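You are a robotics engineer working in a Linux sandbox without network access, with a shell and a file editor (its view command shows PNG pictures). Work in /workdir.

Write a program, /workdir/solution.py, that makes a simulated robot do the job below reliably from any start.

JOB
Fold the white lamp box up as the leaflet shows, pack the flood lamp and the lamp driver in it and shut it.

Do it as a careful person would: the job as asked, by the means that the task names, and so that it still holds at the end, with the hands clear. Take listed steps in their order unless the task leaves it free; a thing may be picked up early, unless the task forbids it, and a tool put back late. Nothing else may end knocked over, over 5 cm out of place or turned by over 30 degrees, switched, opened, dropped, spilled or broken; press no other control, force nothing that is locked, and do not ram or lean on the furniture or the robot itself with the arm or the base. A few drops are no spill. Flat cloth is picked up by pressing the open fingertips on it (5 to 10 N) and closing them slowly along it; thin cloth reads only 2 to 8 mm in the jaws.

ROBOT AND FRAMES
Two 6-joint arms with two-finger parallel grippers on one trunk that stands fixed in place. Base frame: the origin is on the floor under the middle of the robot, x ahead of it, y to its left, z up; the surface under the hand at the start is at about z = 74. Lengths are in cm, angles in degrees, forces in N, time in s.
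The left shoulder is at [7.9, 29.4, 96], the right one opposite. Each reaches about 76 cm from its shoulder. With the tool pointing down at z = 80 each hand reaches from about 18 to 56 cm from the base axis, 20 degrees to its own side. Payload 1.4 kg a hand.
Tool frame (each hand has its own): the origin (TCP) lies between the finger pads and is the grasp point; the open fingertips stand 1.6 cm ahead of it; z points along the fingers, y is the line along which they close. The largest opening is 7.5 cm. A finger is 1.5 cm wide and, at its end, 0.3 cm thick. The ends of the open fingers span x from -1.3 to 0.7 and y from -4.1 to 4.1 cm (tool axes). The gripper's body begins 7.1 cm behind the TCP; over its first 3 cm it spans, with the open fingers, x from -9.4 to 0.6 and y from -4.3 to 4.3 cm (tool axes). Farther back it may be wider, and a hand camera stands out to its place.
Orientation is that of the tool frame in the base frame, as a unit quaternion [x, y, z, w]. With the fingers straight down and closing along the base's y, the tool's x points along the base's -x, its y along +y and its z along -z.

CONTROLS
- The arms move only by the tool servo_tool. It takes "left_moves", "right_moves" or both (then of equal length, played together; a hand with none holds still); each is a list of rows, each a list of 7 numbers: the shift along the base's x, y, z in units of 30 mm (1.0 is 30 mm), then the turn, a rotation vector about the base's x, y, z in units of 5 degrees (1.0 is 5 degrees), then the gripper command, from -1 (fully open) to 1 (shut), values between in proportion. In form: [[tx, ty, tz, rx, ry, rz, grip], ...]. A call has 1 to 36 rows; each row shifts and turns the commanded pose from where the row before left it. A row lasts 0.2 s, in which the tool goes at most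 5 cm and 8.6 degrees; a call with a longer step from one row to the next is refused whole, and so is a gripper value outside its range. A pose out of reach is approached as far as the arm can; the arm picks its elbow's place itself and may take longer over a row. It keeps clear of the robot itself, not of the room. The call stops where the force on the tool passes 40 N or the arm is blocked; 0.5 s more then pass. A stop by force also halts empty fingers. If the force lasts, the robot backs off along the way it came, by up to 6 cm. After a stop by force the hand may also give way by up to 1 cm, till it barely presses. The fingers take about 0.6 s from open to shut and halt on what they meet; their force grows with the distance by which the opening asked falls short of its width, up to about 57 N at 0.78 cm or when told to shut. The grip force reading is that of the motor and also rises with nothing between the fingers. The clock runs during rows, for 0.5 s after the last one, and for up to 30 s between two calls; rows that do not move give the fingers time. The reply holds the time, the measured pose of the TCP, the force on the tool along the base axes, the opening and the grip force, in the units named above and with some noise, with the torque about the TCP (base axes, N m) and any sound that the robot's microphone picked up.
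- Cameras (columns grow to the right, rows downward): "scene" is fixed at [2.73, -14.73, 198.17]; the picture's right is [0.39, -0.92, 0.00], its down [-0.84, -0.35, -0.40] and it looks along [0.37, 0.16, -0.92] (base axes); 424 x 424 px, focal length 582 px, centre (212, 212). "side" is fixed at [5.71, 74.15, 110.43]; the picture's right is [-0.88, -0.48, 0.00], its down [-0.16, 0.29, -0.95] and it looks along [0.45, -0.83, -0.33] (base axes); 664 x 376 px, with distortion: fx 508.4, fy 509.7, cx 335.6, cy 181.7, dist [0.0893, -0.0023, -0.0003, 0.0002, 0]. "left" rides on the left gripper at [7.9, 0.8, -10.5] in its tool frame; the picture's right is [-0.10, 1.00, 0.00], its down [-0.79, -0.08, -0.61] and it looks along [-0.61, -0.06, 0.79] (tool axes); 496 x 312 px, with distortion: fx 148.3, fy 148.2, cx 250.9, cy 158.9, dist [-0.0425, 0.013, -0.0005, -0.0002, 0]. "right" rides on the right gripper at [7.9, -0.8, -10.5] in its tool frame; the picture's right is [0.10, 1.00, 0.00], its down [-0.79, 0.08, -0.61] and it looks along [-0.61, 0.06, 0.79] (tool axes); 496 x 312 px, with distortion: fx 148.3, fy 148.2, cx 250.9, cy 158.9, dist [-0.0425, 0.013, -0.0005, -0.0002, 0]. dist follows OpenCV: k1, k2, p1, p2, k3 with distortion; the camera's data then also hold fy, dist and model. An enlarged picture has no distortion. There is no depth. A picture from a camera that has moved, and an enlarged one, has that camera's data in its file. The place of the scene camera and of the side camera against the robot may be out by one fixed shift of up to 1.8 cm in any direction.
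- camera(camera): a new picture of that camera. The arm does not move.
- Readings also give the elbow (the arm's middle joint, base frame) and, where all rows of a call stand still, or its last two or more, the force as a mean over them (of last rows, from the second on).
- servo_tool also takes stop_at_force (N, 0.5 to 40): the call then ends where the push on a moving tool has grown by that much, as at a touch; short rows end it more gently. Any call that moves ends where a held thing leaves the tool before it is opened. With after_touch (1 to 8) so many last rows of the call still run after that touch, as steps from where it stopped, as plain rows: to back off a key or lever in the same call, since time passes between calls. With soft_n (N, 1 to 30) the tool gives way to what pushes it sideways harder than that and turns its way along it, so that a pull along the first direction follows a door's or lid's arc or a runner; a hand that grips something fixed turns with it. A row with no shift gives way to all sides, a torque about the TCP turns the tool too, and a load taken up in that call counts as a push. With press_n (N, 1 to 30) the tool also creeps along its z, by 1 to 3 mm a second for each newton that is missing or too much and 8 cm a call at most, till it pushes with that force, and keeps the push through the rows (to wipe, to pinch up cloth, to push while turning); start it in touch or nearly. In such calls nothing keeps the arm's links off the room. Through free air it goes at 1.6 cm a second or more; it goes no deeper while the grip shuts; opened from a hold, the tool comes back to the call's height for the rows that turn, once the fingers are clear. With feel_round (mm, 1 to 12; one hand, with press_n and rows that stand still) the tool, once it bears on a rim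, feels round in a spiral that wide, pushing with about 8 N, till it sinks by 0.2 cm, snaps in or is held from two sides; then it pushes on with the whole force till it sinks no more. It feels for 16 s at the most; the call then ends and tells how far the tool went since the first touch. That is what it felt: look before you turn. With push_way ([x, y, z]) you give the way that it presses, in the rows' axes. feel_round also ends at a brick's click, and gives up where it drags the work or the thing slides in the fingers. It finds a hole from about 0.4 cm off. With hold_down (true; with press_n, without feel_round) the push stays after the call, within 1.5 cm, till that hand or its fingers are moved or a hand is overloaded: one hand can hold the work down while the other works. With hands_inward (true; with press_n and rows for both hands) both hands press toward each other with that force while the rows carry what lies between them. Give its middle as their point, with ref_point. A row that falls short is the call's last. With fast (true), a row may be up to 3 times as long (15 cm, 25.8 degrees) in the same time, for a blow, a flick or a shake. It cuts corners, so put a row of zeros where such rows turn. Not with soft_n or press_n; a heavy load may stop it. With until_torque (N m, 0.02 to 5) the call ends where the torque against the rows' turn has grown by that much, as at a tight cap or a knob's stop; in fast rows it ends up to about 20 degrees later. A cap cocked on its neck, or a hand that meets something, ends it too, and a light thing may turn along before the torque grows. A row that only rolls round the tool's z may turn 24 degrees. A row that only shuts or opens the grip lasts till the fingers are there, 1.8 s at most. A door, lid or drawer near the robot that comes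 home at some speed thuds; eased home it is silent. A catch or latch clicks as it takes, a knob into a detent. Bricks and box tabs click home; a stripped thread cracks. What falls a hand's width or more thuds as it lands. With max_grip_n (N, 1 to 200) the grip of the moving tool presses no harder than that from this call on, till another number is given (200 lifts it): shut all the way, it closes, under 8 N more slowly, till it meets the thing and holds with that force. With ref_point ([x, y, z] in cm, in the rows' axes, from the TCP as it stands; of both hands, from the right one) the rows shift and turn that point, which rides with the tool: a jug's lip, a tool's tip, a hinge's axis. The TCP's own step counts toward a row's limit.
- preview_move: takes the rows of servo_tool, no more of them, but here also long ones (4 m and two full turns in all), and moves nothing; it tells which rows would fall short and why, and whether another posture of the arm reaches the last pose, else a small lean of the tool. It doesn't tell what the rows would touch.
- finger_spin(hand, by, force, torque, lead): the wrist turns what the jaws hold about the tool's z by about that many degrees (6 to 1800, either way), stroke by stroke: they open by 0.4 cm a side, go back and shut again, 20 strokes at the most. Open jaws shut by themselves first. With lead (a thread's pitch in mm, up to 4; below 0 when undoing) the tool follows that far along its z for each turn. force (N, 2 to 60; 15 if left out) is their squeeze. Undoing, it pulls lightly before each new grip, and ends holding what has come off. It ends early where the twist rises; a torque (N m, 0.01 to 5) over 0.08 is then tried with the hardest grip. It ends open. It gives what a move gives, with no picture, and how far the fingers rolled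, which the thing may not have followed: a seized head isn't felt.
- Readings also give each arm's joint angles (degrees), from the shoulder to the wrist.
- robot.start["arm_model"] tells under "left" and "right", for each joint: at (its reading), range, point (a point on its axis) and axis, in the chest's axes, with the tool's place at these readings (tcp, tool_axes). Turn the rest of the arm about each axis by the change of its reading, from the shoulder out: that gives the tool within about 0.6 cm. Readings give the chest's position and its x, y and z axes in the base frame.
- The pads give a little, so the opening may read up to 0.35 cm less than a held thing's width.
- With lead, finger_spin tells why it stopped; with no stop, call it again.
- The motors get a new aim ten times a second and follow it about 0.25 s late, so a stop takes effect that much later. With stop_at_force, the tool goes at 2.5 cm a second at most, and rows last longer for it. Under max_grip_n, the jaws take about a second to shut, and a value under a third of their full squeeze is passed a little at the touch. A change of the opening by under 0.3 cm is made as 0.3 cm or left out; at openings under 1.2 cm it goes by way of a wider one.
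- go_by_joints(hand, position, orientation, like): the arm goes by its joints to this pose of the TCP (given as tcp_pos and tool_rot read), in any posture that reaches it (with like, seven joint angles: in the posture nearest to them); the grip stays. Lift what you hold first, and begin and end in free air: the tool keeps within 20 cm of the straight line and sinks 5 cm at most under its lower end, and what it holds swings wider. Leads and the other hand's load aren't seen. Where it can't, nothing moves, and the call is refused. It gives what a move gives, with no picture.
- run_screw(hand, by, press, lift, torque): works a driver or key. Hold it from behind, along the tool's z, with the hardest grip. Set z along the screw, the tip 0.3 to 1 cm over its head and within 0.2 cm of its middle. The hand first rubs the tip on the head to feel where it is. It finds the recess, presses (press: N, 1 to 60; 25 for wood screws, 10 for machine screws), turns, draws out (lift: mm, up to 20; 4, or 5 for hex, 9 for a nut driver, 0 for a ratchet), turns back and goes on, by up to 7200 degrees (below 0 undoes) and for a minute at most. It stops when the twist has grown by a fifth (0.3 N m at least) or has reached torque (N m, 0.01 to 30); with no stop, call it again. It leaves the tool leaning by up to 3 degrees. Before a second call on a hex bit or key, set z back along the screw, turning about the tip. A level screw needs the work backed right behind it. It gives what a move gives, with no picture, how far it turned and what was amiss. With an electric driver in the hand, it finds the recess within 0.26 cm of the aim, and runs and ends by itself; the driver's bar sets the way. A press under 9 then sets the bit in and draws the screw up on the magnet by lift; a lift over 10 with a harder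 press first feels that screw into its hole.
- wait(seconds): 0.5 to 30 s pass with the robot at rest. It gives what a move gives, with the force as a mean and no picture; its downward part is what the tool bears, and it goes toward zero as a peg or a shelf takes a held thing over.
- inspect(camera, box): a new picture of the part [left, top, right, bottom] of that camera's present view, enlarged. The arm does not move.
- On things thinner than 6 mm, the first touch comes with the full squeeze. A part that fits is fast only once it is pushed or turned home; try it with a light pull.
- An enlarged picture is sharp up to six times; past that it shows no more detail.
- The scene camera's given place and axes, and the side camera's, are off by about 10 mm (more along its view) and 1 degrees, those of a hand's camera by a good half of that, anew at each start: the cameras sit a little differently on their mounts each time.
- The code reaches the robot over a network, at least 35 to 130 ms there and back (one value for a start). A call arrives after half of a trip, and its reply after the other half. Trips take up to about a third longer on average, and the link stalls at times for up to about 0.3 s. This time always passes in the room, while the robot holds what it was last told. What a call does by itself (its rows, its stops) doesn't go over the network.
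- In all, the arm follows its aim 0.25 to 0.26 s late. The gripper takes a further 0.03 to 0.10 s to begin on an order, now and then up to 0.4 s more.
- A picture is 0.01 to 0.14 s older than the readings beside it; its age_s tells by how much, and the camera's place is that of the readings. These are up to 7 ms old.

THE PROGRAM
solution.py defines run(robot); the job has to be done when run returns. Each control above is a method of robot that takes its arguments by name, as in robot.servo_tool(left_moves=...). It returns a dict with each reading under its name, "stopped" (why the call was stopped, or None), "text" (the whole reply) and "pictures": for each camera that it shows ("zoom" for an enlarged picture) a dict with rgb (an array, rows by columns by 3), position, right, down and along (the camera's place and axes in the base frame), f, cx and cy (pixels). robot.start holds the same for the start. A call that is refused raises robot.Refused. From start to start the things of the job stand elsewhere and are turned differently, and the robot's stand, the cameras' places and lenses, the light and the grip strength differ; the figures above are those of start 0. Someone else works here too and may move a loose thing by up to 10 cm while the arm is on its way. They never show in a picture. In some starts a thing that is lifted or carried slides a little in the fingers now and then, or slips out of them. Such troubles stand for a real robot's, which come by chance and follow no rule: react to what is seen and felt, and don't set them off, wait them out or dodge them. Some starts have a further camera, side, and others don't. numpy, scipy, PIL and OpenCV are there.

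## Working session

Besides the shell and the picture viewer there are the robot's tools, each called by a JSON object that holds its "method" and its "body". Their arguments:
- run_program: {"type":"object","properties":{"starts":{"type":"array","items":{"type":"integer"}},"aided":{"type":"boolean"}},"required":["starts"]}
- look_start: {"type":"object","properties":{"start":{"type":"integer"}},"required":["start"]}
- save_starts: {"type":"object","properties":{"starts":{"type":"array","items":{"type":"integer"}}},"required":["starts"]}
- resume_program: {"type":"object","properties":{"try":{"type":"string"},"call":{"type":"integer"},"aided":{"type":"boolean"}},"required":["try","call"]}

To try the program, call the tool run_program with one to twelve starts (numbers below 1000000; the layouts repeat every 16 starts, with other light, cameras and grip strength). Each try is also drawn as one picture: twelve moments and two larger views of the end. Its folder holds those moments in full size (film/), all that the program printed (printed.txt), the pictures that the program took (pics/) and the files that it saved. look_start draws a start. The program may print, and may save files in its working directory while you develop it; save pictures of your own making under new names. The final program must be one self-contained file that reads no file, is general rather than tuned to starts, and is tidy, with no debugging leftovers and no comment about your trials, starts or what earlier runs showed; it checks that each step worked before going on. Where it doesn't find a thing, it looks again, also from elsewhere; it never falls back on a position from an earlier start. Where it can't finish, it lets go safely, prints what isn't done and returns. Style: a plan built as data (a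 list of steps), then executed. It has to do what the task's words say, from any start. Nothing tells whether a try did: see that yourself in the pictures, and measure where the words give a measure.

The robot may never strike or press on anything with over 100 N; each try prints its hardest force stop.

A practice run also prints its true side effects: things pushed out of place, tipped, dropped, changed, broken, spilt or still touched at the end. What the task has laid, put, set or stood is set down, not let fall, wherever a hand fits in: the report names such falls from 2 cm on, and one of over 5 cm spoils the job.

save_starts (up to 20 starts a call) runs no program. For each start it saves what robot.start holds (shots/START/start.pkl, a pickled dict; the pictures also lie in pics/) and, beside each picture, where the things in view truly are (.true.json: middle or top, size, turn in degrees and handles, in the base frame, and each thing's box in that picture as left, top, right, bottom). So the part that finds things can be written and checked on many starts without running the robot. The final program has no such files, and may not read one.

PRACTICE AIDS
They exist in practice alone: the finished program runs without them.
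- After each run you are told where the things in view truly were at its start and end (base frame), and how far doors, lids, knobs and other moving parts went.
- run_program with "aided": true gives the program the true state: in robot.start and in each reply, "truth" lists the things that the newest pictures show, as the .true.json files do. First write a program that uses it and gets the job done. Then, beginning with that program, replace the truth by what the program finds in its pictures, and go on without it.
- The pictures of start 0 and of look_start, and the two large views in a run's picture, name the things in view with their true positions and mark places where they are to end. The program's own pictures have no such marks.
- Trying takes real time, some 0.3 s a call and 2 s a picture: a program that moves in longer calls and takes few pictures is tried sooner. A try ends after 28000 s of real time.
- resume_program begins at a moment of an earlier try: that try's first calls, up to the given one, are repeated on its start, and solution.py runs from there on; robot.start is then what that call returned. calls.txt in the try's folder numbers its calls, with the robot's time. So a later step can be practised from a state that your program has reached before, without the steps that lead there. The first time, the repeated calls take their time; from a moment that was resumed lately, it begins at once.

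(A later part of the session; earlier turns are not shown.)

```bash
cd /workdir && cat src/a_core.py src/b_arms.py src/c_model.py
```

```text
"""Fold a roll-end mailer box, pack the flood lamp and the lamp driver in it and shut it.

Lengths are in cm and angles in degrees. The box frame has its origin under the middle of the box's
floor, x toward the lid, y toward the left side wall and z up. Hand poses are written for the left
hand and are mirrored for the right one.
"""
import re
from typing import NamedTuple

import cv2
import numpy as np
from scipy.optimize import least_squares
from scipy.spatial.transform import Rotation

TABLE = 74.0
LEFT, RIGHT = 1, -1
NAME = {LEFT: 'left', RIGHT: 'right'}
DOWN = np.diag([-1.0, 1.0, -1.0])
TIP = np.array([0.05, 0.0, 1.6])
WIDEST = 7.5


class Trouble(Exception):
    """A step cannot be done."""


def vec(*values):
    return np.array(values, float)


def turn(x=0.0, y=0.0, z=0.0):
    """The rotation matrix of a rotation vector in degrees."""
    return Rotation.from_rotvec([x, y, z], degrees=True).as_matrix()


def turn_of(matrix):
    return Rotation.from_matrix(matrix).as_rotvec(degrees=True)


def cos(angle):
    return np.cos(np.radians(angle))


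def sin(angle):
    return np.sin(np.radians(angle))


def wrap(angle, period=360.0):
    return (angle + period / 2) % period - period / 2


def corners(xs, ys, zs):
    return np.array([(x, y, z) for x in xs for y in ys for z in zs], float)


class Pose(NamedTuple):
    """Where the fingertips are, how the hand is turned and opened, and the force with which it pushes."""
    tip: np.ndarray
    axes: np.ndarray
    gap: float = 0.0
    push: np.ndarray = np.zeros(3)

    def toward(self, other, share):
        axes = turn(*turn_of(other.axes @ self.axes.T) * share) @ self.axes
        return Pose(self.tip + (other.tip - self.tip) * share, axes, self.gap + (other.gap - self.gap) * share,
                    self.push + (other.push - self.push) * share)


class Frame:
    """A place and a heading on the table."""

    def __init__(self, x=0.0, y=0.0, yaw=0.0):
        self.x, self.y, self.yaw = float(x), float(y), float(yaw)
        self.origin, self.axes = vec(x, y, TABLE), turn(z=yaw)

    def to_base(self, points):
        return np.asarray(points, float) @ self.axes.T + self.origin

    def from_base(self, points):
        return (np.asarray(points, float) - self.origin) @ self.axes

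    def moved(self, x, y, yaw=0.0):
        """The frame that lies at this place and heading within this one."""
        return Frame(*self.to_base([x, y, 0])[:2], self.yaw + yaw)

    def pose(self, side, x, y, z, yaw=0.0, ahead=0.0, out=0.0, gap=0.0, push=(0, 0, 0)):
        """Fingertips at (x, y, z); the hand is turned by yaw and then leans ahead (+x) and out (+y)."""
        axes = self.axes @ turn(-side * out, ahead) @ turn(z=side * yaw) @ DOWN
        return Pose(self.to_base([x, side * y, z]), axes, gap, self.axes @ (vec(1, side, 1) * push))


FLANGE = np.array([4.36, 0.0, 16.64])
CAMERA_END = np.array([10.5, 0.0, -11.5])
UPPER_ARM, FOREARM, WRIST_LINK, FOREARM_BEND = 26.4, 25.22, 7.4, 13.76
JOINT_RANGE = np.array([[-148, 173], [-88, 118], [2, 175], [-88, 88], [2, 178], [-118, 118]])
STIFFNESS = np.array([80.0, 80.0, 80.0, 10.0, 10.0, 10.0])
FRICTION = np.array([0.15, 0.8, 0.6, 1.1, 0.9, 1.0])
SOFTNESS = np.array([0.2, 0.2, 0.13])


def forward(side, joints):
    """The tool's place and axes for six joint angles, and a point on and the way of each joint's axis."""
    swing = turn(z=-side * joints[0])
    base = vec(6, 30 * side, 96)
    shoulder = base + swing @ vec(2, 0, 0)
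    elbow = shoulder + swing @ turn(y=joints[1])[:, 2] * UPPER_ARM
    cuff = elbow + swing @ turn(y=joints[1] + joints[2] - FOREARM_BEND)[:, 2] * FOREARM
    link = swing @ turn(y=sum(joints[1:4]))
    wrist = cuff + link[:, 2] * WRIST_LINK
    axes = link @ turn(x=side * (90 - joints[4])) @ turn(z=-side * joints[5])
    ways = [vec(0, 0, -side), swing[:, 1], swing[:, 1], swing[:, 1], -side * link[:, 0], -side * axes[:, 2]]
    return wrist + axes @ FLANGE, axes, np.array([base, shoulder, elbow, cuff, wrist, wrist]), np.array(ways)


def inverse(side, place, axes):
    """The joint angles for a tool pose, and the margin in degrees by which the arm reaches it."""
    wrist = place - axes @ FLANGE - vec(6, 30 * side, 96)
    bearing = np.degrees(np.arctan2(wrist[1], wrist[0]))
    pitch, roll, spin = Rotation.from_matrix(turn(z=-bearing) @ axes).as_euler('YXZ', degrees=True)
    pitch %= 360
    far, high = np.hypot(*wrist[:2]) - 2 - WRIST_LINK * sin(pitch), wrist[2] - WRIST_LINK * cos(pitch)
    span = np.hypot(far, high)
    bend = np.degrees(np.arccos(np.clip((span ** 2 - UPPER_ARM ** 2 - FOREARM ** 2) / (2 * UPPER_ARM * FOREARM), -1, 1)))
    shoulder = np.degrees(np.arctan2(far, high) - np.arctan2(FOREARM * sin(bend), UPPER_ARM + FOREARM * cos(bend)))
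    elbow = bend + FOREARM_BEND
    joints = vec(-side * bearing, shoulder, elbow, pitch - shoulder - elbow, 90 - side * roll, -side * spin)
    margin = min(np.min(joints - JOINT_RANGE[:, 0]), np.min(JOINT_RANGE[:, 1] - joints), 4 * (UPPER_ARM + FOREARM - span))
    return joints, margin


class Arm:
    """One soft arm. It turns a wanted pose into a command that allows for joint errors, friction and load."""

    def __init__(self, side, reading):
        self.side, self.name = side, NAME[side]
        self.errors = np.zeros(6)
        self.note(reading)
        self.aim = self.pose()
        self.rest()

    def note(self, reading):
        self.place = vec(*reading[self.name + '_tcp_pos'])
        self.axes = Rotation.from_quat(reading[self.name + '_tool_rot']).as_matrix()
        self.joints = inverse(self.side, self.place, self.axes)[0]
        self.gap, self.force = reading[self.name + '_finger_gap'], vec(*reading[self.name + '_wrist_force'])

    def pose(self):
        place, axes = forward(self.side, self.joints + self.errors)[:2]
        return Pose(place + axes @ TIP, axes, self.gap)

    def rest(self):
        """After a stop the robot's command is the measured pose."""
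        self.aim = self.pose()._replace(gap=self.aim.gap)
        self.command, self.wanted, self.lead = (self.place, self.axes), self.joints, np.zeros(6)

    def correct(self, errors):
        """Takes over new joint errors, without moving."""
        place, axes = forward(self.side, self.joints_for(self.aim)[0] + errors)[:2]
        self.errors, self.aim = errors, self.aim._replace(tip=place + axes @ TIP, axes=axes)

    def joints_for(self, pose):
        joints, margin = inverse(self.side, pose.tip - pose.axes @ TIP, pose.axes)
        return joints - self.errors, margin

    def allows(self, pose):
        """Whether the arm reaches this pose with its wrist and its camera clear of the robot's trunk."""
        wrist, camera = (pose.tip + pose.axes @ (point - TIP) for point in (-FLANGE, CAMERA_END))
        return wrist[0] > 23 and (camera[0] > 16.5 or camera[2] > 92) and self.joints_for(pose)[1] > 3

    def give(self, joints, push):
        """How far the joints give way when the fingertips push with this force."""
        place, axes, points, ways = forward(self.side, joints)
        return np.degrees(np.cross(ways, place + axes @ TIP - points) @ push / 100 / STIFFNESS)

    def row(self, pose):
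        joints = self.joints_for(pose)[0]
        wanted = joints + self.give(joints, pose.push)
        self.lead = np.clip(self.lead + 4 * (wanted - self.wanted), -FRICTION, FRICTION)
        place, axes = forward(self.side, wanted + self.lead)[:2]
        shift, rotation = place - self.command[0], turn_of(axes @ self.command[1].T)
        self.aim, self.wanted, self.command = pose, wanted, (place, axes)
        return [float(v) for v in (*shift / 3, *rotation / 5, np.clip(1 - 2 * pose.gap / WIDEST, -1, 1))]


class Arms(dict):
    """Both arms, by side."""

    def __init__(self, robot):
        super().__init__({side: Arm(side, robot.start) for side in NAME})
        self.robot, self.reading = robot, robot.start

    def move(self, ways, step=3.5, swing=7.0, carrying=False):
        """ways: for each side a list of poses. The hands pass their n-th poses together.

        Card that slides out from between the fingers ends the move only if something is being carried.
        """
        paths = {side: [self[side].aim] for side in ways}
        for k in range(max(map(len, ways.values()))):
            legs = {side: (paths[side][-1], way[min(k, len(way) - 1)]) for side, way in ways.items()}
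            count = int(np.ceil(max(max(np.linalg.norm(b.tip - a.tip + (b.push - a.push) * SOFTNESS) / step,
                                        np.linalg.norm(turn_of(b.axes @ a.axes.T)) / swing, 0.1) for a, b in legs.values())))
            for side, (a, b) in legs.items():
                paths[side] += [a.toward(b, n / count) for n in range(1, count + 1)]
        first = 1
        while first < len(next(iter(paths.values()))):
            rows = {NAME[side] + '_moves': [self[side].row(pose) for pose in path[first:first + 36]] for side, path in paths.items()}
            every = np.array(sum(rows.values(), []))
            long_rows = np.linalg.norm(every[:, :3], axis=1).max() > 1.65 or np.linalg.norm(every[:, 3:6], axis=1).max() > 1.7
            self.reading = self.robot.servo_tool(**rows, **({'fast': True} if long_rows else {}))
            for arm in self.values():
                arm.note(self.reading)
            if not self.reading['stopped'] and 'out of reach' not in self.reading['text']:
                first += 36
                continue
            for side in ways:
                self[side].rest()
            slipped = re.search(r'row (\d+).*left the tool', self.reading['text'])
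            if carrying or not slipped:
                return False
            first += int(slipped[1])
        return True
CARD = 0.15
HALF_WIDTH, HALF_LENGTH, HEIGHT = 5.1, 8.58, 6.19
EAR_HINGE, WING_HINGE, LID_DEPTH = 8.35, 7.75, 9.93


def mirrored(points, sx=1, sy=1):
    return [(sx * x, sy * y) for x, y in points]


def symmetric(half):
    return half + mirrored(half[::-1], sy=-1)


def cut_pattern():
    """The flat blank: for each panel its parent, a point on its crease, its outward way and its outline."""
    ear = [(5.3, 8.35), (5.3, 12.5), (5.7, 12.93), (9.6, 12.93), (11.05, 10.45), (11.15, 8.35)]
    wing = [(11.5, 7.75), (11.8, 9.2), (12.6, 10.5), (14.1, 12.1), (15.8, 12.98), (19.05, 12.98), (20.9, 7.75)]
    corner = [(24.55 + 2.3 * sin(a), 5.03 + 2.3 * cos(a)) for a in (0, 30, 60, 90)]
    notch = [(-11.27, 1.05), (-10.53, 0.74), (-10.22, 0.0)]
    panels = {
        'floor': (None, None, None, symmetric([(-5.1, 8.58), (5.1, 8.58)])),
        'back': ('floor', (5.1, 0), (1, 0), symmetric([(5.1, 8.35), (11.3, 8.35)])),
        'front': ('floor', (-5.1, 0), (-1, 0), symmetric([(-5.1, 8.35), (-11.27, 8.35)] + notch)),
        'lid': ('back', (11.3, 0), (1, 0), symmetric([(11.3, 7.75), (21.23, 7.75)])),
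        'tuck': ('lid', (21.23, 0), (1, 0), symmetric([(21.23, 7.33)] + corner))}
    for side, name in NAME.items():
        for part, parent, crease, outline in (
                ('front ear', 'front', 8.35, mirrored(ear, sx=-1)),
                ('back ear', 'back', 8.35, ear),
                ('wing', 'lid', 7.75, wing),
                ('outer', 'floor', 8.58, [(5.2, 8.58), (5.2, 14.77), (-5.2, 14.77), (-5.2, 8.58)]),
                ('top', name + ' outer', 14.77, [(4.9, 14.77), (4.9, 15.26), (-4.9, 15.26), (-4.9, 14.77)]),
                ('inner', name + ' top', 15.26, [(4.9, 15.26), (4.65, 21.15), (-4.65, 21.15), (-4.9, 15.26)])):
            panels[f'{name} {part}'] = (parent, (0, side * crease), (0, side), mirrored(outline, sy=side))
    return panels


PANELS = cut_pattern()


def folded(angles):
    """For each panel, the turn and the shift that take it from the flat blank to its place in the box frame."""
    places = {'floor': (np.eye(3), np.zeros(3))}
    for name, (parent, point, way, _) in list(PANELS.items())[1:]:
        point, fold = vec(*point, CARD / 2), turn(way[1] * angles[name], -way[0] * angles[name])
        axes, shift = places[parent]
        places[name] = axes @ fold, axes @ (point - fold @ point) + shift
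    return places


def on_panel(angles, name, point):
    """Where a point given in the flat blank has got to."""
    axes, shift = folded(angles)[name]
    return np.asarray(point, float) @ axes.T + shift


def rim(name, spacing):
    """Points along a panel's outline in the flat blank, with the outward direction at each."""
    outline = np.array(PANELS[name][3], float)
    sense = np.sign(cv2.contourArea(outline.astype(np.float32), True))
    points, ways = [], []
    for a, b in zip(outline, np.roll(outline, -1, axis=0)):
        length = np.linalg.norm(b - a)
        count = int(round(length / spacing))
        points += [(*(a + (b - a) * (k + 0.5) / count), CARD / 2) for k in range(count)]
        ways += [(sense * (b[1] - a[1]) / max(length, 1e-6), sense * (a[0] - b[0]) / max(length, 1e-6), 0)] * count
    return np.reshape(points, (-1, 3)), np.reshape(ways, (-1, 3))


def on_blank(points, margin=0.0):
    """Which of these points of the box frame lie on the flat blank, or within margin of it."""
    outlines = [np.float32(panel[3]) for panel in PANELS.values()]
    return np.array([max(cv2.pointPolygonTest(o, (float(p[0]), float(p[1])), True) for o in outlines) >= -margin for p in points])


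def blank_outline():
    points, ways = map(np.vstack, zip(*(rim(name, 0.35) for name in PANELS)))
    free = ~on_blank(points + 0.6 * ways, 0.4)
    return points[free], ways[free]


OUTLINE, OUTWARD = blank_outline()
MIDDLE = np.array([5.0, 0.0, 0.0])
```

```bash
cd /workdir && cat src/g_fold.py && cat /tmp/r5.py
```

```text
def between(first, last, spacing=15):
    return np.linspace(first, last, int(abs(last - first) / spacing) + 2)


def outside(angle, radius):
    """Where a fingertip touches the outside of a panel folded by this angle: across from its crease, and above."""
    return radius * cos(angle) + FINGER_HALF * sin(angle), radius * sin(angle) - FINGER_HALF * cos(angle)


def press_down(job, side, frame, x, y, ahead, out, other):
    """One hand comes down on the card and keeps it pressed on the table, while the other goes to its own start."""
    job.go({side: [(x, y, 9, 0, ahead, out), (x, y, 1, 0, ahead, out)], -side: [other]}, frame)
    job.go({side: [(x, y, CARD, 0, ahead, out, 0, (0, 0, -force)) for force in (0, 15)]}, frame, step=0.45)


def flick(job, side, frame, x, edge, radius):
    """A fingertip pushes against a flat panel's cut edge and carries it up by friction."""
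    def pose(y, z, push=0, press=0):
        return x, y, z, 0, 0, -5, 0, (0, -push, -press)
    y = edge + FINGER_HALF
    job.go({side: [pose(y + 1, 5), pose(y + 1, 1)]}, frame)
    job.go({side: [pose(y + 1, 0), pose(y + 1, 0, 0, 5), pose(y, 0, 10, 5)]}, frame, step=0.45)
    z = frame.from_base(job.arms[side].pose().tip)[2]
    way = [pose(y, z, 10, press) for press in (3.5, 2, 0.5, -1)]
    way += [pose(y + radius * (cos(angle) - 1), z + radius * sin(angle), push) for angle, push in ((10, 10), (20, 10), (30, 10), (45, 9), (62, 5))]
    job.go({side: way}, frame, step=2)
    job.go({side: [pose(y - radius / 2, radius, 0), (x, y + 2, 5, 0, 0, 30)]}, frame)


def hoist(job, side, frame, x, ahead, crease, edge, angle):
    """Pinches the raised end of a row of panels, swings the row up about its first crease, drawn taut, and lets it back."""
    def pose(at, pull, gap=0.0, beyond=0.0):
        radius = edge - crease - 1.8 + beyond
        return (x, crease + radius * cos(at), radius * sin(at), 0, ahead * min(at / 50, 1), np.interp(at, (10, 100), (45, 0)), gap,
                (0, pull * cos(at), pull * sin(at)))
    job.go({side: [(x, edge + 0.6, 5.1, 0, 0, 45, 4), (x, edge - 2.2, 2.3, 0, 0, 45, 4)]}, frame, step=2)
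    job.go({side: [(x, edge - 2.2, 2.3, 0, 0, 45, gap) for gap in (3, 2, 1, 0, 0, 0)]}, frame)
    job.go({side: [pose(at, 5) for at in between(20, angle, 10)] + [pose(angle, 5)] + [pose(at, 3) for at in between(angle, 55, 20)]}, frame, step=2.5)
    job.go({side: [pose(55, 0, 3)] * 3 + [pose(55, 0, 3, 4)]}, frame)


def crosswise(job):
    """The side on which the lid lies, and a frame with the left hand's +y or the right hand's -y toward its end of the blank."""
    side = LEFT if wrap(job.box.yaw) > 0 else RIGHT
    return side, job.box.moved(0, 0, -90 * side)


def wall_arc(x, first, last, force, leans):
    """A fingertip on the outside of the front or back wall takes it from one angle to another."""
    way = []
    for angle in between(first, last):
        across, z = outside(angle, 4.2)
        slant = np.interp(angle, (0, 90, 120), (150, 60, 30))
        way.append((x, HALF_WIDTH + across, z, 0, 0, np.interp(angle, (40, 90, 130), leans), 0, (0, -force * sin(slant), -force * cos(slant))))
    return way


def lift_back(job):
    side, frame = crosswise(job)
    press_down(job, -side, frame, 0, -1.5, 0, 32, (0, 29, 9))
    for _ in range(5):
        if job.angles['tuck'] + job.angles['lid'] + job.angles['back'] > 15:
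            break
        flick(job, side, frame, 0, 26.85, 5.6)
        job.see()
    hoist(job, side, frame, 0, -20, HALF_WIDTH, 26.85, 106)
    job.go({-side: [(0, -1.5, 1, 0, 0, 32), (0, 8, 9, 0, 0, 25)]}, frame)
    job.see()


def fold_front_and_back(job):
    lid_side, frame = crosswise(job)
    side = -lid_side
    job.go({lid_side: [(0, 12, 23, 0, -20, 30), (0, 3, 19, 0, -15, 20)], side: [(2.5, 15, 9)]}, frame)
    press_down(job, lid_side, frame, 0.5, 1.5, 0, 20, (2.5, 15, 9))
    for _ in range(5):
        if job.angles['front'] > 20:
            break
        flick(job, side, frame, 2.5, 11.27, HEIGHT)
        job.see()
    leans = (50, 35, 45)
    job.go({side: [(0, 13, 3, 0, 0, 45)] + wall_arc(0, 12, 90, 1, leans) + wall_arc(0, 100, 145, 4, leans)}, frame, step=2)
    across, z = outside(152, 4.2)
    job.go({side: [(0, HALF_WIDTH + across, z, 0, 0, out, 0, (0, 0, -force)) for out, force in ((45, 8), (58, 14))]}, frame, step=0.6)
    job.go({lid_side: [(0.5, 1.5, 1, 0, 0, 20), (0, 3, 12, 0, -10, 20), (0, 8, 22, 0, -20, 35), (0, 22, 23, 0, -15, 45), (0, 27, 14, 0, 0, 45), (0, 23, 5, 0, 0, 55), (0, 13, 3, 0, 0, 55)]}, frame)
    leans = (55, 42, 30)
    job.go({lid_side: wall_arc(0, 40, 90, 1, leans) + wall_arc(0, 100, 138, 4, leans)}, frame, step=1.5)
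    job.go({side: [(0, HALF_WIDTH + across, z, 0, 0, 58)] + wall_arc(0, 140, 70, 0, (65, 65, 62)) + [(0, 14, 4, 0, 0, 60), (0, 22, 10, 0, 0, 30)]}, frame, step=2)
    job.go({lid_side: wall_arc(0, 145, 160, 6, leans)}, frame, step=0.6)
    job.robot.wait(seconds=8)
    job.go({lid_side: wall_arc(0, 150, 70, 0, leans) + [(0, 15, 5, 0, 0, 45), (0, 22, 12, 0, 0, 10)]}, frame, step=1.5)
    job.see()


def turn_box(job):
    """The hand on the lid's side takes the front wall and turns the box till the lid is away from the robot."""
    side, frame = crosswise(job)
    start, goal = job.box, job.work_place()

    def pose(box, z, gap):
        return box.pose(side, -HALF_WIDTH - 0.2, 2.8, z, -90, 0, 22, gap)
    job.go({side: [(-4, 20, 25, 0, -25, 15), (-5, -2, 25, 0, -25, 0, 6), pose(start, 13, 6), pose(start, 8, 6)], -side: [job.stand_by(-side)]}, frame)
    job.go({side: [pose(start, 4, gap) for gap in (6, 4, 2, 1, 0, 0)]}, step=1.5)
    route = [Frame(*(start.origin + (goal.origin - start.origin) * share)[:2], wrap(start.yaw) * (1 - share)) for share in np.linspace(0, 1, 10)]
    job.go({side: [pose(box, 4, 0) for box in route] + [pose(goal, 4, gap) for gap in (0, 2, 4, 4)] + [pose(goal, 9, 4)]}, step=2, swing=5)
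    job.go({side: [(-6, 16, 13, -30, -10, 15)]}, goal)
    job.box = goal
    job.see()


EAR_POSTURES = {'back': ((25, 12, 45), (20, -12, 55), (25, -44, 40), (22, -48, 33)),
                'front': ((66, -20, 33), (65, -12, 32), (64, -5, 31), (62, 5, 30))}
WALL_SIGN = {'back': 1, 'front': -1}
FLOOR_HOLD = (0, -22, 16)
ROW = ('outer', 'top', 'inner')


def hold_floor(job, side):
    """A fingertip pins the floor, and the finger keeps the front wall from leaning in."""
    job.go({side: [(-3.5, 4.5, 12, *FLOOR_HOLD), (-2.6, 3, 6, *FLOOR_HOLD), (-2.2, 1.8, 1, *FLOOR_HOLD)], -side: [(-3, 22, 13, 0, -25, 15)]})
    job.go({side: [(-2.2, 1.5, CARD, *FLOOR_HOLD, 0, (0, 0, -force)) for force in (0, 15)]}, step=0.45)
    job.see()


def leave_floor(job, side):
    job.go({side: [(-2.2, 1.5, 1, *FLOOR_HOLD), (-2.6, 3, 6, *FLOOR_HOLD), (-3.5, 4.5, 15, *FLOOR_HOLD), (-3, 21, 16, 0, -25, 25)]})


def fold_ear(job, side, wall):
    """A fingertip takes an ear far round its upright crease, and lets it spring back."""
    name, sign = f'{NAME[side]} {wall} ear', WALL_SIGN[wall]

    def pose(angle, force=0.0, radius=3.2, off=0.0):
        angles = {**job.angles, f'left {wall} ear': angle, wall: np.interp(angle, (90, 150), (job.angles[wall], min(job.angles[wall], 72)))}
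        tip = on_panel(angles, f'left {wall} ear', (sign * (HALF_WIDTH + 1.3), EAR_HINGE + radius, -0.35 - off))
        posture = [np.interp(angle, (0, 45, 90, 150), values) for values in zip(*EAR_POSTURES[wall])]
        return (*tip, *posture, 0, (-sign * force * cos(angle), -force * sin(angle), 0))
    start = min(job.angles[name], 90)
    entry = pose(start, 0, 7, 1.5)
    job.go({side: [(entry[0], max(entry[1], 16), 9, *entry[3:]), entry, pose(start, 0, 3.2, 1.2)]})
    job.go({side: [pose(angle, np.interp(angle, (0, 150), (1, 2.5))) for angle in between(start, 158)] + [pose(158, 2.5)] * 14}, step=1.2)
    job.go({side: [pose(angle) for angle in between(150, 70, 20)] + [(pose(70)[0], 15, 6, *pose(70)[3:])]}, step=2)
    job.see()


def right_wall(job, side, wall):
    """Pushes the front or back wall upright, from outside, near its end."""
    posture = (25, 10, 58) if wall == 'back' else (66, -25, 40)

    def pose(angle, y, force=0.0):
        across, z = outside(angle, 3.6)
        return WALL_SIGN[wall] * (HALF_WIDTH + across + 0.3), y, z, *posture, 0, (-WALL_SIGN[wall] * force, 0, 0)
    start = job.angles[wall] - 22
    job.go({side: [(pose(start, 0)[0] * 1.2, 22, 12, *posture), pose(start, 14), pose(start, 6.8)]})
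    job.go({side: [pose(angle, 6.8, 1.5) for angle in between(start, 95)] + [pose(95, 6.8, 1.5)] * 3}, step=1)
    job.go({side: [pose(60, 6.8), pose(60, 14), (pose(60, 0)[0] * 1.2, 22, 14, *posture)]}, step=2.5)
    job.see()


def crease_inner(job, side):
    """Lifts the inner wall off the table and lays it over on the outer wall, so that it stays bent."""
    def pose(angle, force):
        across, z = outside(angle, 3.8)
        slant = np.interp(angle, (0, 90, 120, 180), (150, 60, 30, 0))
        return (0, 15.1 + across, z + 0.3, 0, -20, np.interp(angle, (40, 90, 130, 170), (50, 35, 30, 20)), 0, (0, -force * sin(slant), -force * cos(slant)))
    for _ in range(5):
        if job.angles[f'{NAME[side]} inner'] > 15:
            break
        flick(job, side, job.box, -2.5, 21.15, 5.9)
        job.see()
    job.go({side: [(0, 23, 3, 0, -20, 50)] + [pose(angle, 1) for angle in between(12, 165)]}, step=1.5)
    job.go({side: [pose(178, 6)]}, step=0.5)
    job.go({side: [pose(angle, 0) for angle in between(170, 50, 20)] + [(0, 20.5, 9, 0, -25, 30)]}, step=1.5)
    job.see()


def raise_outer(job, side):
    """Takes the bent inner wall by its end and lifts the outer wall by it."""
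    def pose(outer, lean, gap, radius=4.2, pull=0.0):
        return (0, HALF_LENGTH + 6.65 * cos(outer) - radius * sin(lean), 6.65 * sin(outer) + radius * cos(lean), 0, -25, -lean, gap,
                (0, -pull * sin(outer), pull * cos(outer)))
    lean = np.clip(sum(job.angles[f'{NAME[side]} {part}'] for part in ROW) - 90, -10, 12)
    job.go({side: [pose(0, lean, 4.5, 9), pose(0, lean, 4.5)] + [pose(0, lean, gap) for gap in (3, 2, 1, 0, 0)]}, step=2)
    job.go({side: [pose(outer, 12, 0, pull=1.5) for outer in between(8, 68, 10)] + [pose(68, 12, 0, pull=1.5)] * 3 + [pose(outer, 14, 0) for outer in (55, 42, 32)]}, step=1.5)
    job.go({side: [pose(32, 14, gap) for gap in (2, 4, 5, 5)] + [pose(32, 14, 5, 8.5), (0, 19, 14, 0, -25, 25, 7)]}, step=2)
    job.see()


def straddle(outer, gap, out, push=0.0):
    """The pose of an open hand whose outer fingertip is at outer, given as (y, z)."""
    return 0, outer[0] - gap / 2 * cos(out), outer[1] + gap / 2 * sin(out), 0, -25, out, gap, (0, -push, 0)


def roll_side(job, side):
    """The outer fingertip takes the outer wall upright, then the inner one rolls the inner wall down over the ears."""
    def against(angle):
        return HALF_LENGTH + 4.3 * cos(angle) + 0.1, 4.3 * sin(angle)
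    job.go({side: [straddle((19, 4), 7.4, 50), straddle((16.5, 1.2), 7.4, 55), straddle(against(14), 7.4, 55)]}, step=2.5)
    job.go({side: [straddle(against(angle), 7.4, np.interp(angle, (30, 90), (55, 48)), 1.5) for angle in between(14, 90)]}, step=1.2)
    job.go({side: [straddle((8.65, z), gap, out, 1.5) for z, gap, out in (
        (4.3, 6, 45), (4.2, 4.8, 36), (4, 4.2, 25), (3.6, 3.6, 14), (3.2, 2.9, 6), (2.8, 2.2, 2), (2.4, 1.5, 0))]}, step=0.6, swing=4)
    job.go({side: [(0, 8.35, 2.2, 0, -25, 0, gap) for gap in (1.3, 0, 0, 0, 0)]})
    job.see()


def leave_wall(job, side):
    job.go({side: [(0, 8.35, 2.4, 0, -25, 0, 3)] * 3 + [(-3, 8.35, 9, 0, -25, 0, 3), (-3, 18, 11, 0, -25, 15)]}, step=2)
    job.see()
exec(open('/workdir/dev/h.py').read())
A={'front':91,'back':86,'lid':1,'left front ear':-9,'right front ear':-9}
def walls(g,s):
    for w in ('back','front'):
        if g.angles[w]<80: right_wall(g,s,w)
def trial(P,v=0):
    g=Rig(v,yaw=0,x=38,y=0,snap=v,angles=A,**{**P,**FAR}); g.r.VIEW=dict(az=175,el=25,at=(0,0,6),half=22); g.go({1:[(32,22,12)],-1:[(32,22,12)]},BASE)
    hold_floor(g,-1); fold_ear(g,1,'back'); fold_ear(g,1,'front'); leave_floor(g,-1)
    hold_floor(g,1); fold_ear(g,-1,'back'); fold_ear(g,-1,'front'); a=g.state(); walls(g,-1); crease_inner(g,-1); raise_outer(g,-1); leave_floor(g,1)
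    hold_floor(g,-1); crease_inner(g,1); raise_outer(g,1); b=g.state(); walls(g,1); roll_side(g,1); leave_floor(g,-1); roll_side(g,-1); leave_wall(g,1); leave_wall(g,-1)
    return g if v else (a,'\n   ',b,'\n   ',g.state(),round(g.r.d.time),g.limits[:1])
if len(sys.argv)>1:
    for r in many(trial,VAR): print(*r)
else: trial({},2).r.sheet(4,12)
```

```bash
cd /workdir && cat src/f_job.py && cat dev/h.py && cat dev/tools.py
```

```text
class Table:
    """What the pictures have shown of the table: where it is bare, and where its near edge runs."""

    def __init__(self, views, blank):
        self.grid = table_grid(1.0)
        bare = np.zeros(self.grid.shape[:2], bool)
        for view in views:
            bare |= view.read(view.card(), view.project(self.grid)) < -0.9
        bare = cv2.medianBlur(np.uint8(bare), 3)
        self.edge = float(np.percentile(np.argmax(bare[:, 26:106], axis=0), 30))
        self.bare = cv2.morphologyEx(bare | self.covered([blank], 1.0), cv2.MORPH_CLOSE, np.ones((11, 11)))
        self.bare[self.grid[..., 0] < self.edge] = 0
        self.room = cv2.distanceTransform(self.bare, cv2.DIST_L2, 5)
        ahead = self.bare | (self.grid[..., 0] < self.edge + 8) | (np.abs(self.grid[..., 1]) > 40)
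        self.room_ahead = cv2.distanceTransform(np.uint8(ahead), cv2.DIST_L2, 5)

    def cells(self, points):
        return (np.asarray(points)[..., 1::-1] - self.grid[0, 0, 1::-1]).astype(np.float32)

    def covered(self, frames, margin):
        """The cells that the flat blank covers, or nearly, in any of these places."""
        outside = np.ones(self.grid.shape[:2], np.uint8)
        for frame in frames:
            for panel in PANELS.values():
                cv2.fillPoly(outside, [np.int32(self.cells(frame.to_base(np.c_[panel[3], np.zeros(len(panel[3]))])).round())], 0)
        return np.uint8(cv2.distanceTransform(outside, cv2.DIST_L2, 5) <= margin)

    def read(self, image, points):
        return View.read(image, self.cells(np.reshape(points, (-1, 3))) + 0.5).min()

    def clearance(self, frame):
        return self.read(self.room_ahead, frame.to_base(OUTLINE))

    def has_room(self, pose):
        """Whether the fingertips are over bare table, and the hand clear of what stands behind."""
        return self.read(self.room, pose.tip) > 2.5 and self.read(self.room_ahead, pose.tip + pose.axes @ vec(-9.8, 0, -5.9)) > 1

    def backed_off(self, frame, clearance):
        """The frame, drawn toward the robot till the flat blank is that far from whatever stands behind it."""
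        for back in np.arange(0, 20, 0.25):
            drawn = Frame(frame.x - back, frame.y, frame.yaw)
            if self.clearance(drawn) >= clearance:
                return drawn
        return frame

    def route(self, start, goal):
        """Places of the blank on its way to the goal."""
        first, last, spin = start.to_base(MIDDLE), goal.to_base(MIDDLE), wrap(goal.yaw - start.yaw)
        count = int(max(abs(spin) / 5, np.linalg.norm(last - first) / 2)) + 1
        route = [start]
        for k in range(1, count + 1):
            yaw = start.yaw + spin * k / count
            frame = Frame(*(first + (last - first) * k / count - turn(z=yaw) @ MIDDLE)[:2], yaw)
            route.append(self.backed_off(frame, min(2.5, self.clearance(start) + 0.5 * k)))
        return route


BASE = Frame()
EDGE_PAIRS = [(x, 0, yaw, half) for x, half in ((7.6, 12.93), (-7.6, 12.93), (17.4, 12.98), (3, 21.15), (-3, 21.15)) for yaw in (0, 180)] \
    + [(7.79, y, yaw, 19.06) for y in (3.4, -3.4) for yaw in (90, -90)]
EDGE_POSTURES = [(yaw, ahead, -4) for ahead in (0, -15, 15, -30) for yaw in (0, -30, 30)]
FINGER_HALF = 0.3


class Job:
    """The robot's skills and what it knows of the box."""

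    def __init__(self, robot):
        self.robot, self.arms = robot, Arms(robot)
        self.eyes = Eyes(robot, self.arms)
        self.box, self.table, self.items = None, None, {}

    def go(self, ways, frame=None, **pace):
        """Moves the hands through poses, given as such or as the arguments of Frame.pose."""
        frame = frame or self.box
        return self.arms.move({side: [pose if isinstance(pose, Pose) else frame.pose(side, *pose) for pose in way]
                               for side, way in ways.items()}, **pace)

    def both(self, way, frame=None, **pace):
        return self.go({side: way for side in NAME}, frame, **pace)

    def survey(self):
        self.both([(32, 17, 20, 0, -5, 5, WIDEST)], BASE, step=4.5)
        views = [self.eyes.look(side) for side in NAME]
        blank = self.eyes.find_blank(views)
        middle = blank.to_base(MIDDLE)
        spot = Frame(np.clip(middle[0], 30, 40), np.clip(middle[1], -9, 9))
        for pose in ((-1, 13, 13, -50, 0, 22), (0, 13, 13, 20, -12, 35), (2, 16, 14, 0, -32, 5)):
            self.both([(*pose, WIDEST)], spot, step=4.5)
            views += [self.eyes.look(side) for side in NAME]
        self.box = self.eyes.find_blank(views[2:], blank)
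        for view in views:
            self.eyes.place(view)
        self.table, self.views = Table(views, self.box), views
        for view in views:
            for name, item in find_items(view).items():
                if name not in self.items or item.misfit < self.items[name].misfit:
                    self.items[name] = item

    def plan_stroke(self, route):
        """Two opposite edges by which the hands can take the flat blank farthest along the route."""
        def reach(side, frames, half, posture):
            poses = (frame.pose(side, 0, half + 1, 0, *posture) for frame in frames)
            return next((k for k, (frame, pose) in enumerate(zip(frames, poses))
                         if abs(wrap(frame.yaw)) > 68 or not (self.table.has_room(pose) and self.arms[side].allows(pose))), len(frames))
        plans = []
        for x, y, yaw, half in EDGE_PAIRS:
            frames = [frame.moved(x, y, yaw) for frame in route]
            postures = {side: max(EDGE_POSTURES, key=lambda posture: reach(side, frames, half, posture)) for side in NAME}
            plans.append((frames[:min(reach(side, frames, half, postures[side]) for side in NAME)], half + FINGER_HALF, postures))
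        return max(plans, key=lambda plan: len(plan[0]))

    def stroke(self, frames, half, postures):
        """Two fingertips slide on the table with the blank between them."""
        def poses(frame, *way):
            return {side: [frame.pose(side, 0, half + away, z, *postures[side], 0, (0, -squeeze, -press))
                           for away, z, squeeze, press in way] for side in NAME}
        self.go(poses(frames[0], (1.2, 7, 0, 0), (1.2, 1, 0, 0)))
        self.go(poses(frames[0], (1.2, 0, 0, 0), (1.2, 0, 0, 5), (0, 0, 5, 5)), step=0.45)
        ways = {}
        for side in NAME:
            way = [poses(frame, (0, 0, 4, 5))[side][0] for frame in frames]
            pulls = np.gradient([pose.tip for pose in way], axis=0)
            pulls *= 3 / np.maximum(np.linalg.norm(pulls, axis=1, keepdims=True), 0.3)
            ways[side] = [pose._replace(push=pose.push + pull) for pose, pull in zip(way, pulls)] + [way[-1]]
        self.go(ways, step=1.0)
        self.go(poses(frames[-1], (0, 0, -3, 5), (0.5, 0, -2, 0), (1.5, 1, 0, 0), (2, 6, 0, 0)))

    def look_at_blank(self, guess):
        spot = Frame(*guess.to_base(MIDDLE)[:2])
        spot = Frame(np.clip(spot.x, 30, 40), np.clip(spot.y, -9, 9))
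        self.both([(1, 13, 12, 0, -8, 15, WIDEST)], spot, step=4.5)
        self.box = self.eyes.find_blank([self.eyes.look(side) for side in NAME], guess)

    def blank_goal(self):
        """Crosswise before the robot, turned the shorter way."""
        side = LEFT if wrap(self.box.yaw) > 0 else RIGHT
        return self.table.backed_off(Frame(max(34, self.table.edge + 12), -4 * side, 88 * side), 2.5)

    def work_place(self):
        """Where the box stands once its front and back are up."""
        return Frame(max(38, self.table.edge + 11), 0, 0)

    def place_blank(self, goal):
        for _ in range(5):
            if abs(wrap(goal.yaw - self.box.yaw)) < 8 and abs(goal.x - self.box.x) < 2.5 and abs(goal.y - self.box.y) < 3.5:
                return
            route = self.table.route(self.box, goal)
            frames, half, postures = self.plan_stroke(route)
            self.stroke(frames, half, postures)
            self.look_at_blank(route[len(frames) - 1])

    def stand_by(self, side):
        """A pose up and out of the way."""
        return BASE.pose(side, 32, 24, 16, gap=self.arms[side].aim.gap)

    def grasps(self, side, item, lean=-25):
        """The frames from which this hand can take the item across a width that fits, the handiest first."""
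        frames = [(item.frame.moved(0, 0, yaw), item.size[1 - yaw // 90 % 2]) for yaw in (0, 90, 180, 270)]
        return sorted([(frame, width) for frame, width in frames if width < 6 and all(
            self.arms[side].allows(frame.pose(side, 0, 0, z, 0, lean)) for z in (0, 9))], key=lambda grasp: abs(wrap(grasp[0].yaw + 25 * side)))

    def look_closely(self, side, name):
        view = self.eyes.look(side)
        middle = view.project(self.items[name].frame.to_base([0, 0, 1]))
        left, top = np.clip(middle - [80, 50], 0, [336, 212]).astype(int).tolist()
        item = find_items(self.eyes.look(side, [left, top, left + 160, top + 100])).get(name) or find_items(view).get(name)
        if item:
            self.items[name] = item
        return item

    def pick(self, side, name):
        frame, width = self.grasps(side, self.items[name])[0]
        self.go({side: [(0, 0, 9, 0, -25, 0, WIDEST)], -side: [self.stand_by(-side)]}, frame, step=4.5)
        self.look_closely(side, name)
        frame, width = self.grasps(side, self.items[name])[0]
        self.go({side: [(0, 0, 4, 0, -25, 0, WIDEST)]}, frame)
        self.go({side: [(0, 0, 0.8, 0, -25, 0, WIDEST)] + [(0, 0, 0.8, 0, -25, 0, gap) for gap in (width + 1, width, width - 1, width - 1)]}, frame, step=1.0)
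        self.go({side: [(0, 0, 2.5, 0, -25, 0, width - 1)]}, frame, step=1.0)
        return width

    def park(self, goal):
        """Sets the lamp and the driver aside where the blank would sweep over them."""
        grid = self.table.grid
        busy = self.table.covered(self.table.route(self.box, goal), 6.5) | (np.hypot(grid[..., 0] - goal.x, grid[..., 1]) < 30)
        for name, item in list(self.items.items()):
            if not self.table.read(np.float32(busy), item.frame.origin):
                continue
            side = LEFT if item.frame.y > 0 else RIGHT
            spots = grid[(busy == 0) & (self.table.room > 6) & (grid[..., 0] > 31) & (grid[..., 0] < 52)]
            spot = Frame(*min(spots, key=lambda point: np.linalg.norm(point[:2] - [40, 33 * side]))[:2])
            width = self.pick(side, name)
            self.go({side: [(0, 0, 2.5, 0, -25, 0, width - 1)]}, spot)
            self.go({side: [(0, 0, 0.7, 0, -25, 0, gap) for gap in (width - 1, width - 1, width + 1, WIDEST, WIDEST)]}, spot, step=0.5)
            self.go({side: [(0, 0, 9, 0, -25, 0, WIDEST)]}, spot)
            self.items[name] = item._replace(frame=spot)
"""harness for the replica: exec the src parts, with truth-based seeing"""
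import sys, time, os, glob, copy; sys.path.insert(0, '/workdir/dev')
import rep
from rep import Robot
for p in sorted(glob.glob('/workdir/src/*.py')): exec(compile(open(p).read(), p, 'exec'))
np.set_printoptions(precision=1, suppress=True, linewidth=220)
def short(n): return ''.join(w[0] for w in n.split()) if ' ' in n else n
TRUE = {'front wall': 'front', 'back wall': 'back', 'lid': 'lid', 'tuck flap': 'tuck'}
for _n in NAME.values(): TRUE.update({f'{_n} {a}': f'{_n} {b}' for a, b in (('front ear',) * 2, ('back ear',) * 2, ('lid wing', 'wing'), ('outer wall', 'outer'), ('wall top', 'top'), ('inner wall', 'inner'))})
UNTRUE = {v: k for k, v in TRUE.items()}
class Rig(Job):
    def __init__(s, v=1, yaw=0, angles={}, noise=0, snap=0, **kw):
        s.robot = s.r = Robot(yaw=yaw - 90, angles={UNTRUE[k]: a for k, a in angles.items()}, **kw); s.arms = Arms(s.r); s.v, s.noise, s.snap = v, noise, snap; s.items = {}; s.rng = np.random.default_rng(kw.get('seed', 0) + 50); s.see(); s.limits = []
    def true(s):
        b = rep.truth(s.r.reply())['box']; return Frame(*b['centre'][:2], wrap(b['yaw'] + 90)), {TRUE[k]: a for k, a in s.r.angles().items()}, b['tilt']
    def see(s, *a, **k):
        s.box, s.angles, _ = s.true(); s.box = s.box.moved(*s.rng.normal(size=3) * s.noise * vec(1, 1, 3))
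    def work_place(s): return Frame(38, 0, 0)
    def state(s):
        b, a, t = s.true(); return f'{b.x:.1f} {b.y:.1f} {b.yaw:.0f} t{t} ' + ' '.join(f'{short(k)}={v:.0f}' for k, v in a.items() if abs(v) > 1.5) + ' ' + ''.join(h[0].upper() for h in s.r.locked)
    def go(s, ways, frame=None, **k):
        s.r.hits = {}; ok = Job.go(s, ways, frame, **k); t = s.arms.reading['text']
        if t: s.limits.append(t)
        if s.snap: s.r.snap(str(len(s.r.frames)))
        if s.v: print(f"{len(s.r.frames) - 1}|{s.r.d.time:.0f}s", *[f"{NAME[side][0]}{s.box.from_base(s.arms[side].pose().tip)}F{s.arms[side].force.round().astype(int)}" for side in ways], s.state(), t,
              sorted({'-'.join(short(x) if x in rep.PAN else x.split('.')[0].replace('left ', 'L').replace('right ', 'R').replace('finger', 'f') for x in k) for k in s.r.hits}) if s.v > 1 else '')
        return ok
VAR = [dict(), dict(mu=1., rev=28), dict(k=.025), dict(mu=.4, k=.013), dict(fric=1.4, err=1, seed=1, noise=.25), dict(fric=.7, err=1, seed=2, noise=.25, mu=1.), dict(err=1, seed=3, imp=5, noise=.25, mut=.7), dict(err=1, seed=4, noise=.25, mu=.8)]
def many(trial, cases):
    from multiprocessing import Pool
    with Pool(2) as p: return p.map(trial, cases, 1)
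FAR = {'flood lamp': (30, 42, 0), 'lamp driver': (30, -42, 0)}
import os, pickle, re, time
np.set_printoptions(precision=1, suppress=True, linewidth=220)
START = int(re.findall(r'start(\d+)', os.getcwd())[-1]) if 'start' in os.getcwd() else 0
def short(n): return ''.join(w[0] for w in n.split()) if ' ' in n else n
TRUE = {'front wall': 'front', 'back wall': 'back', 'lid': 'lid', 'tuck flap': 'tuck'}
for _n in NAME.values(): TRUE.update({f'{_n} {a}': f'{_n} {b}' for a, b in (('front ear',) * 2, ('back ear',) * 2, ('lid wing', 'wing'), ('outer wall', 'outer'), ('wall top', 'top'), ('inner wall', 'inner'))})
class Spy:
    """passes calls on, keeps the truth and a log"""
    def __init__(s, robot):
        s.r, s.start, s.Refused, s.T, s.log, s.n = robot, robot.start, robot.Refused, {}, open('log.txt', 'w'), 0; s.note(robot.start); s.clock = 0
    def note(s, r):
        t = r.get('truth') or []
        for x in (t['things'] if isinstance(t, dict) else t): s.T[x['name']] = x
        s.clock = r.get('clock', getattr(s, 'clock', 0))
    def __getattr__(s, name):
        def call(**k):
            r = getattr(s.r, name)(**k); s.note(r); s.n += 1
            odd = [l for l in r['text'].split('\n') if l and not l.startswith(('left_', 'right_', 'chest', 'clock', 'stops so far', 'truth')) and 'joints allow' not in l]
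            if name in ('servo_tool', 'wait') and (odd or r['stopped']): s.say('  TEXT', (' | '.join(odd) or r['stopped'])[:230])
            return r
        return call
    def say(s, *a): print(f'{s.n}:{s.clock:.0f}s', *a, file=s.log, flush=True)
    def box(s):
        b = s.T.get('white lamp box'); return b and Frame(*b['centre'][:2], wrap(b['yaw'] + 90))
    def angles(s): return {v: s.T['white lamp box ' + k]['now'] for k, v in TRUE.items() if 'white lamp box ' + k in s.T}
    def state(s):
        b = s.box(); return '' if not b else f"box {b.x:.1f} {b.y:.1f} {b.yaw:.0f} t{s.T['white lamp box']['tilt']} " + ' '.join(f'{short(k)}={v:.0f}' for k, v in s.angles().items() if abs(v) > .9)
def fr(f): return 'None' if f is None else f'({f.x:.1f},{f.y:.1f},{f.yaw:.1f})'
def watch(job):
    """log every move"""
    move = job.arms.move
    def logged(ways, **k):
        ok = move(ways, **k); F = job.box or BASE
        job.robot.say(' ', *[f"{NAME[s][0]}{F.from_base(job.arms[s].pose().tip)}e{job.arms[s].pose().tip - job.arms[s].aim.tip}F{job.arms[s].force.round().astype(int)}" for s in ways], job.robot.state()); return ok
    job.arms.move = logged
def keep(view, tag, job):
    d = {k: v for k, v in vars(view).items() if k in ('place', 'axes', 'focal', 'centre', 'lens', 'side', 'joints')}
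    pickle.dump(dict(view=d, rgb=view.rgb.astype(np.uint8), clear=view.clear.astype(np.uint8), truth=dict(job.robot.T), box=job.box and (job.box.x, job.box.y, job.box.yaw), angles=dict(getattr(job, 'angles', {}))), open(f'v_{job.robot.n:03d}_{tag}.pkl', 'wb'))
def prepare(robot):
    robot = Spy(robot); job = Job(robot); watch(job); job.survey(); say = robot.say
    say('blank', fr(job.box), 'true', fr(robot.box()), 'edge', job.table.edge, len(job.eyes.sightings), {short(n): (fr(i.frame), robot.T.get(n, {}).get('centre')) for n, i in job.items.items()})
    goal = job.blank_goal(); say('goal', fr(goal)); job.park(goal); say('parked', [robot.T.get(n, {}).get('centre') for n in SIZE])
    job.place_blank(goal); say('blank', fr(job.box), 'true', fr(robot.box()), len(job.eyes.sightings)); checkpoint(job, 'placed'); return robot, job

class _P(pickle.Pickler):
    def persistent_id(s, o):
        if isinstance(o, Spy): return 'robot'
        if isinstance(o, type) and globals().get(o.__name__) is o and o.__module__ == __name__: return o.__name__
        if isinstance(o, View) or type(o).__name__ == 'function' and o.__name__ == 'logged': return 'none'
def checkpoint(job, tag=''):
    with open(f'cp_{job.robot.n}.pkl', 'wb') as f:
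        reading, job.arms.reading = job.arms.reading, None; _P(f).dump((job, job.robot.n, job.robot.T)); job.arms.reading = reading
    job.robot.say('CP', tag, job.robot.state())
def restore(robot, path):
    robot = Spy(robot)
    class U(pickle.Unpickler):
        def persistent_load(s, k): return robot if k == 'robot' else None if k == 'none' else globals()[k]
    job, robot.n, T = U(open('/workdir/runs/' + path + '.pkl', 'rb')).load(); robot.T = {**T, **robot.T}; vars(job.arms).pop('move', None); watch(job); return robot, job
PICS = False
def true_see(job, *a, **k):
    """stands in for the tracker"""
    r = job.robot
    job.box, job.angles = r.box() or job.box, {**getattr(job, 'angles', {}), **r.angles()}
    if PICS:
        for side in NAME: keep(job.eyes.look(side), NAME[side], job)
    r.say('SEE', r.state())
Job.true_see = true_see
```

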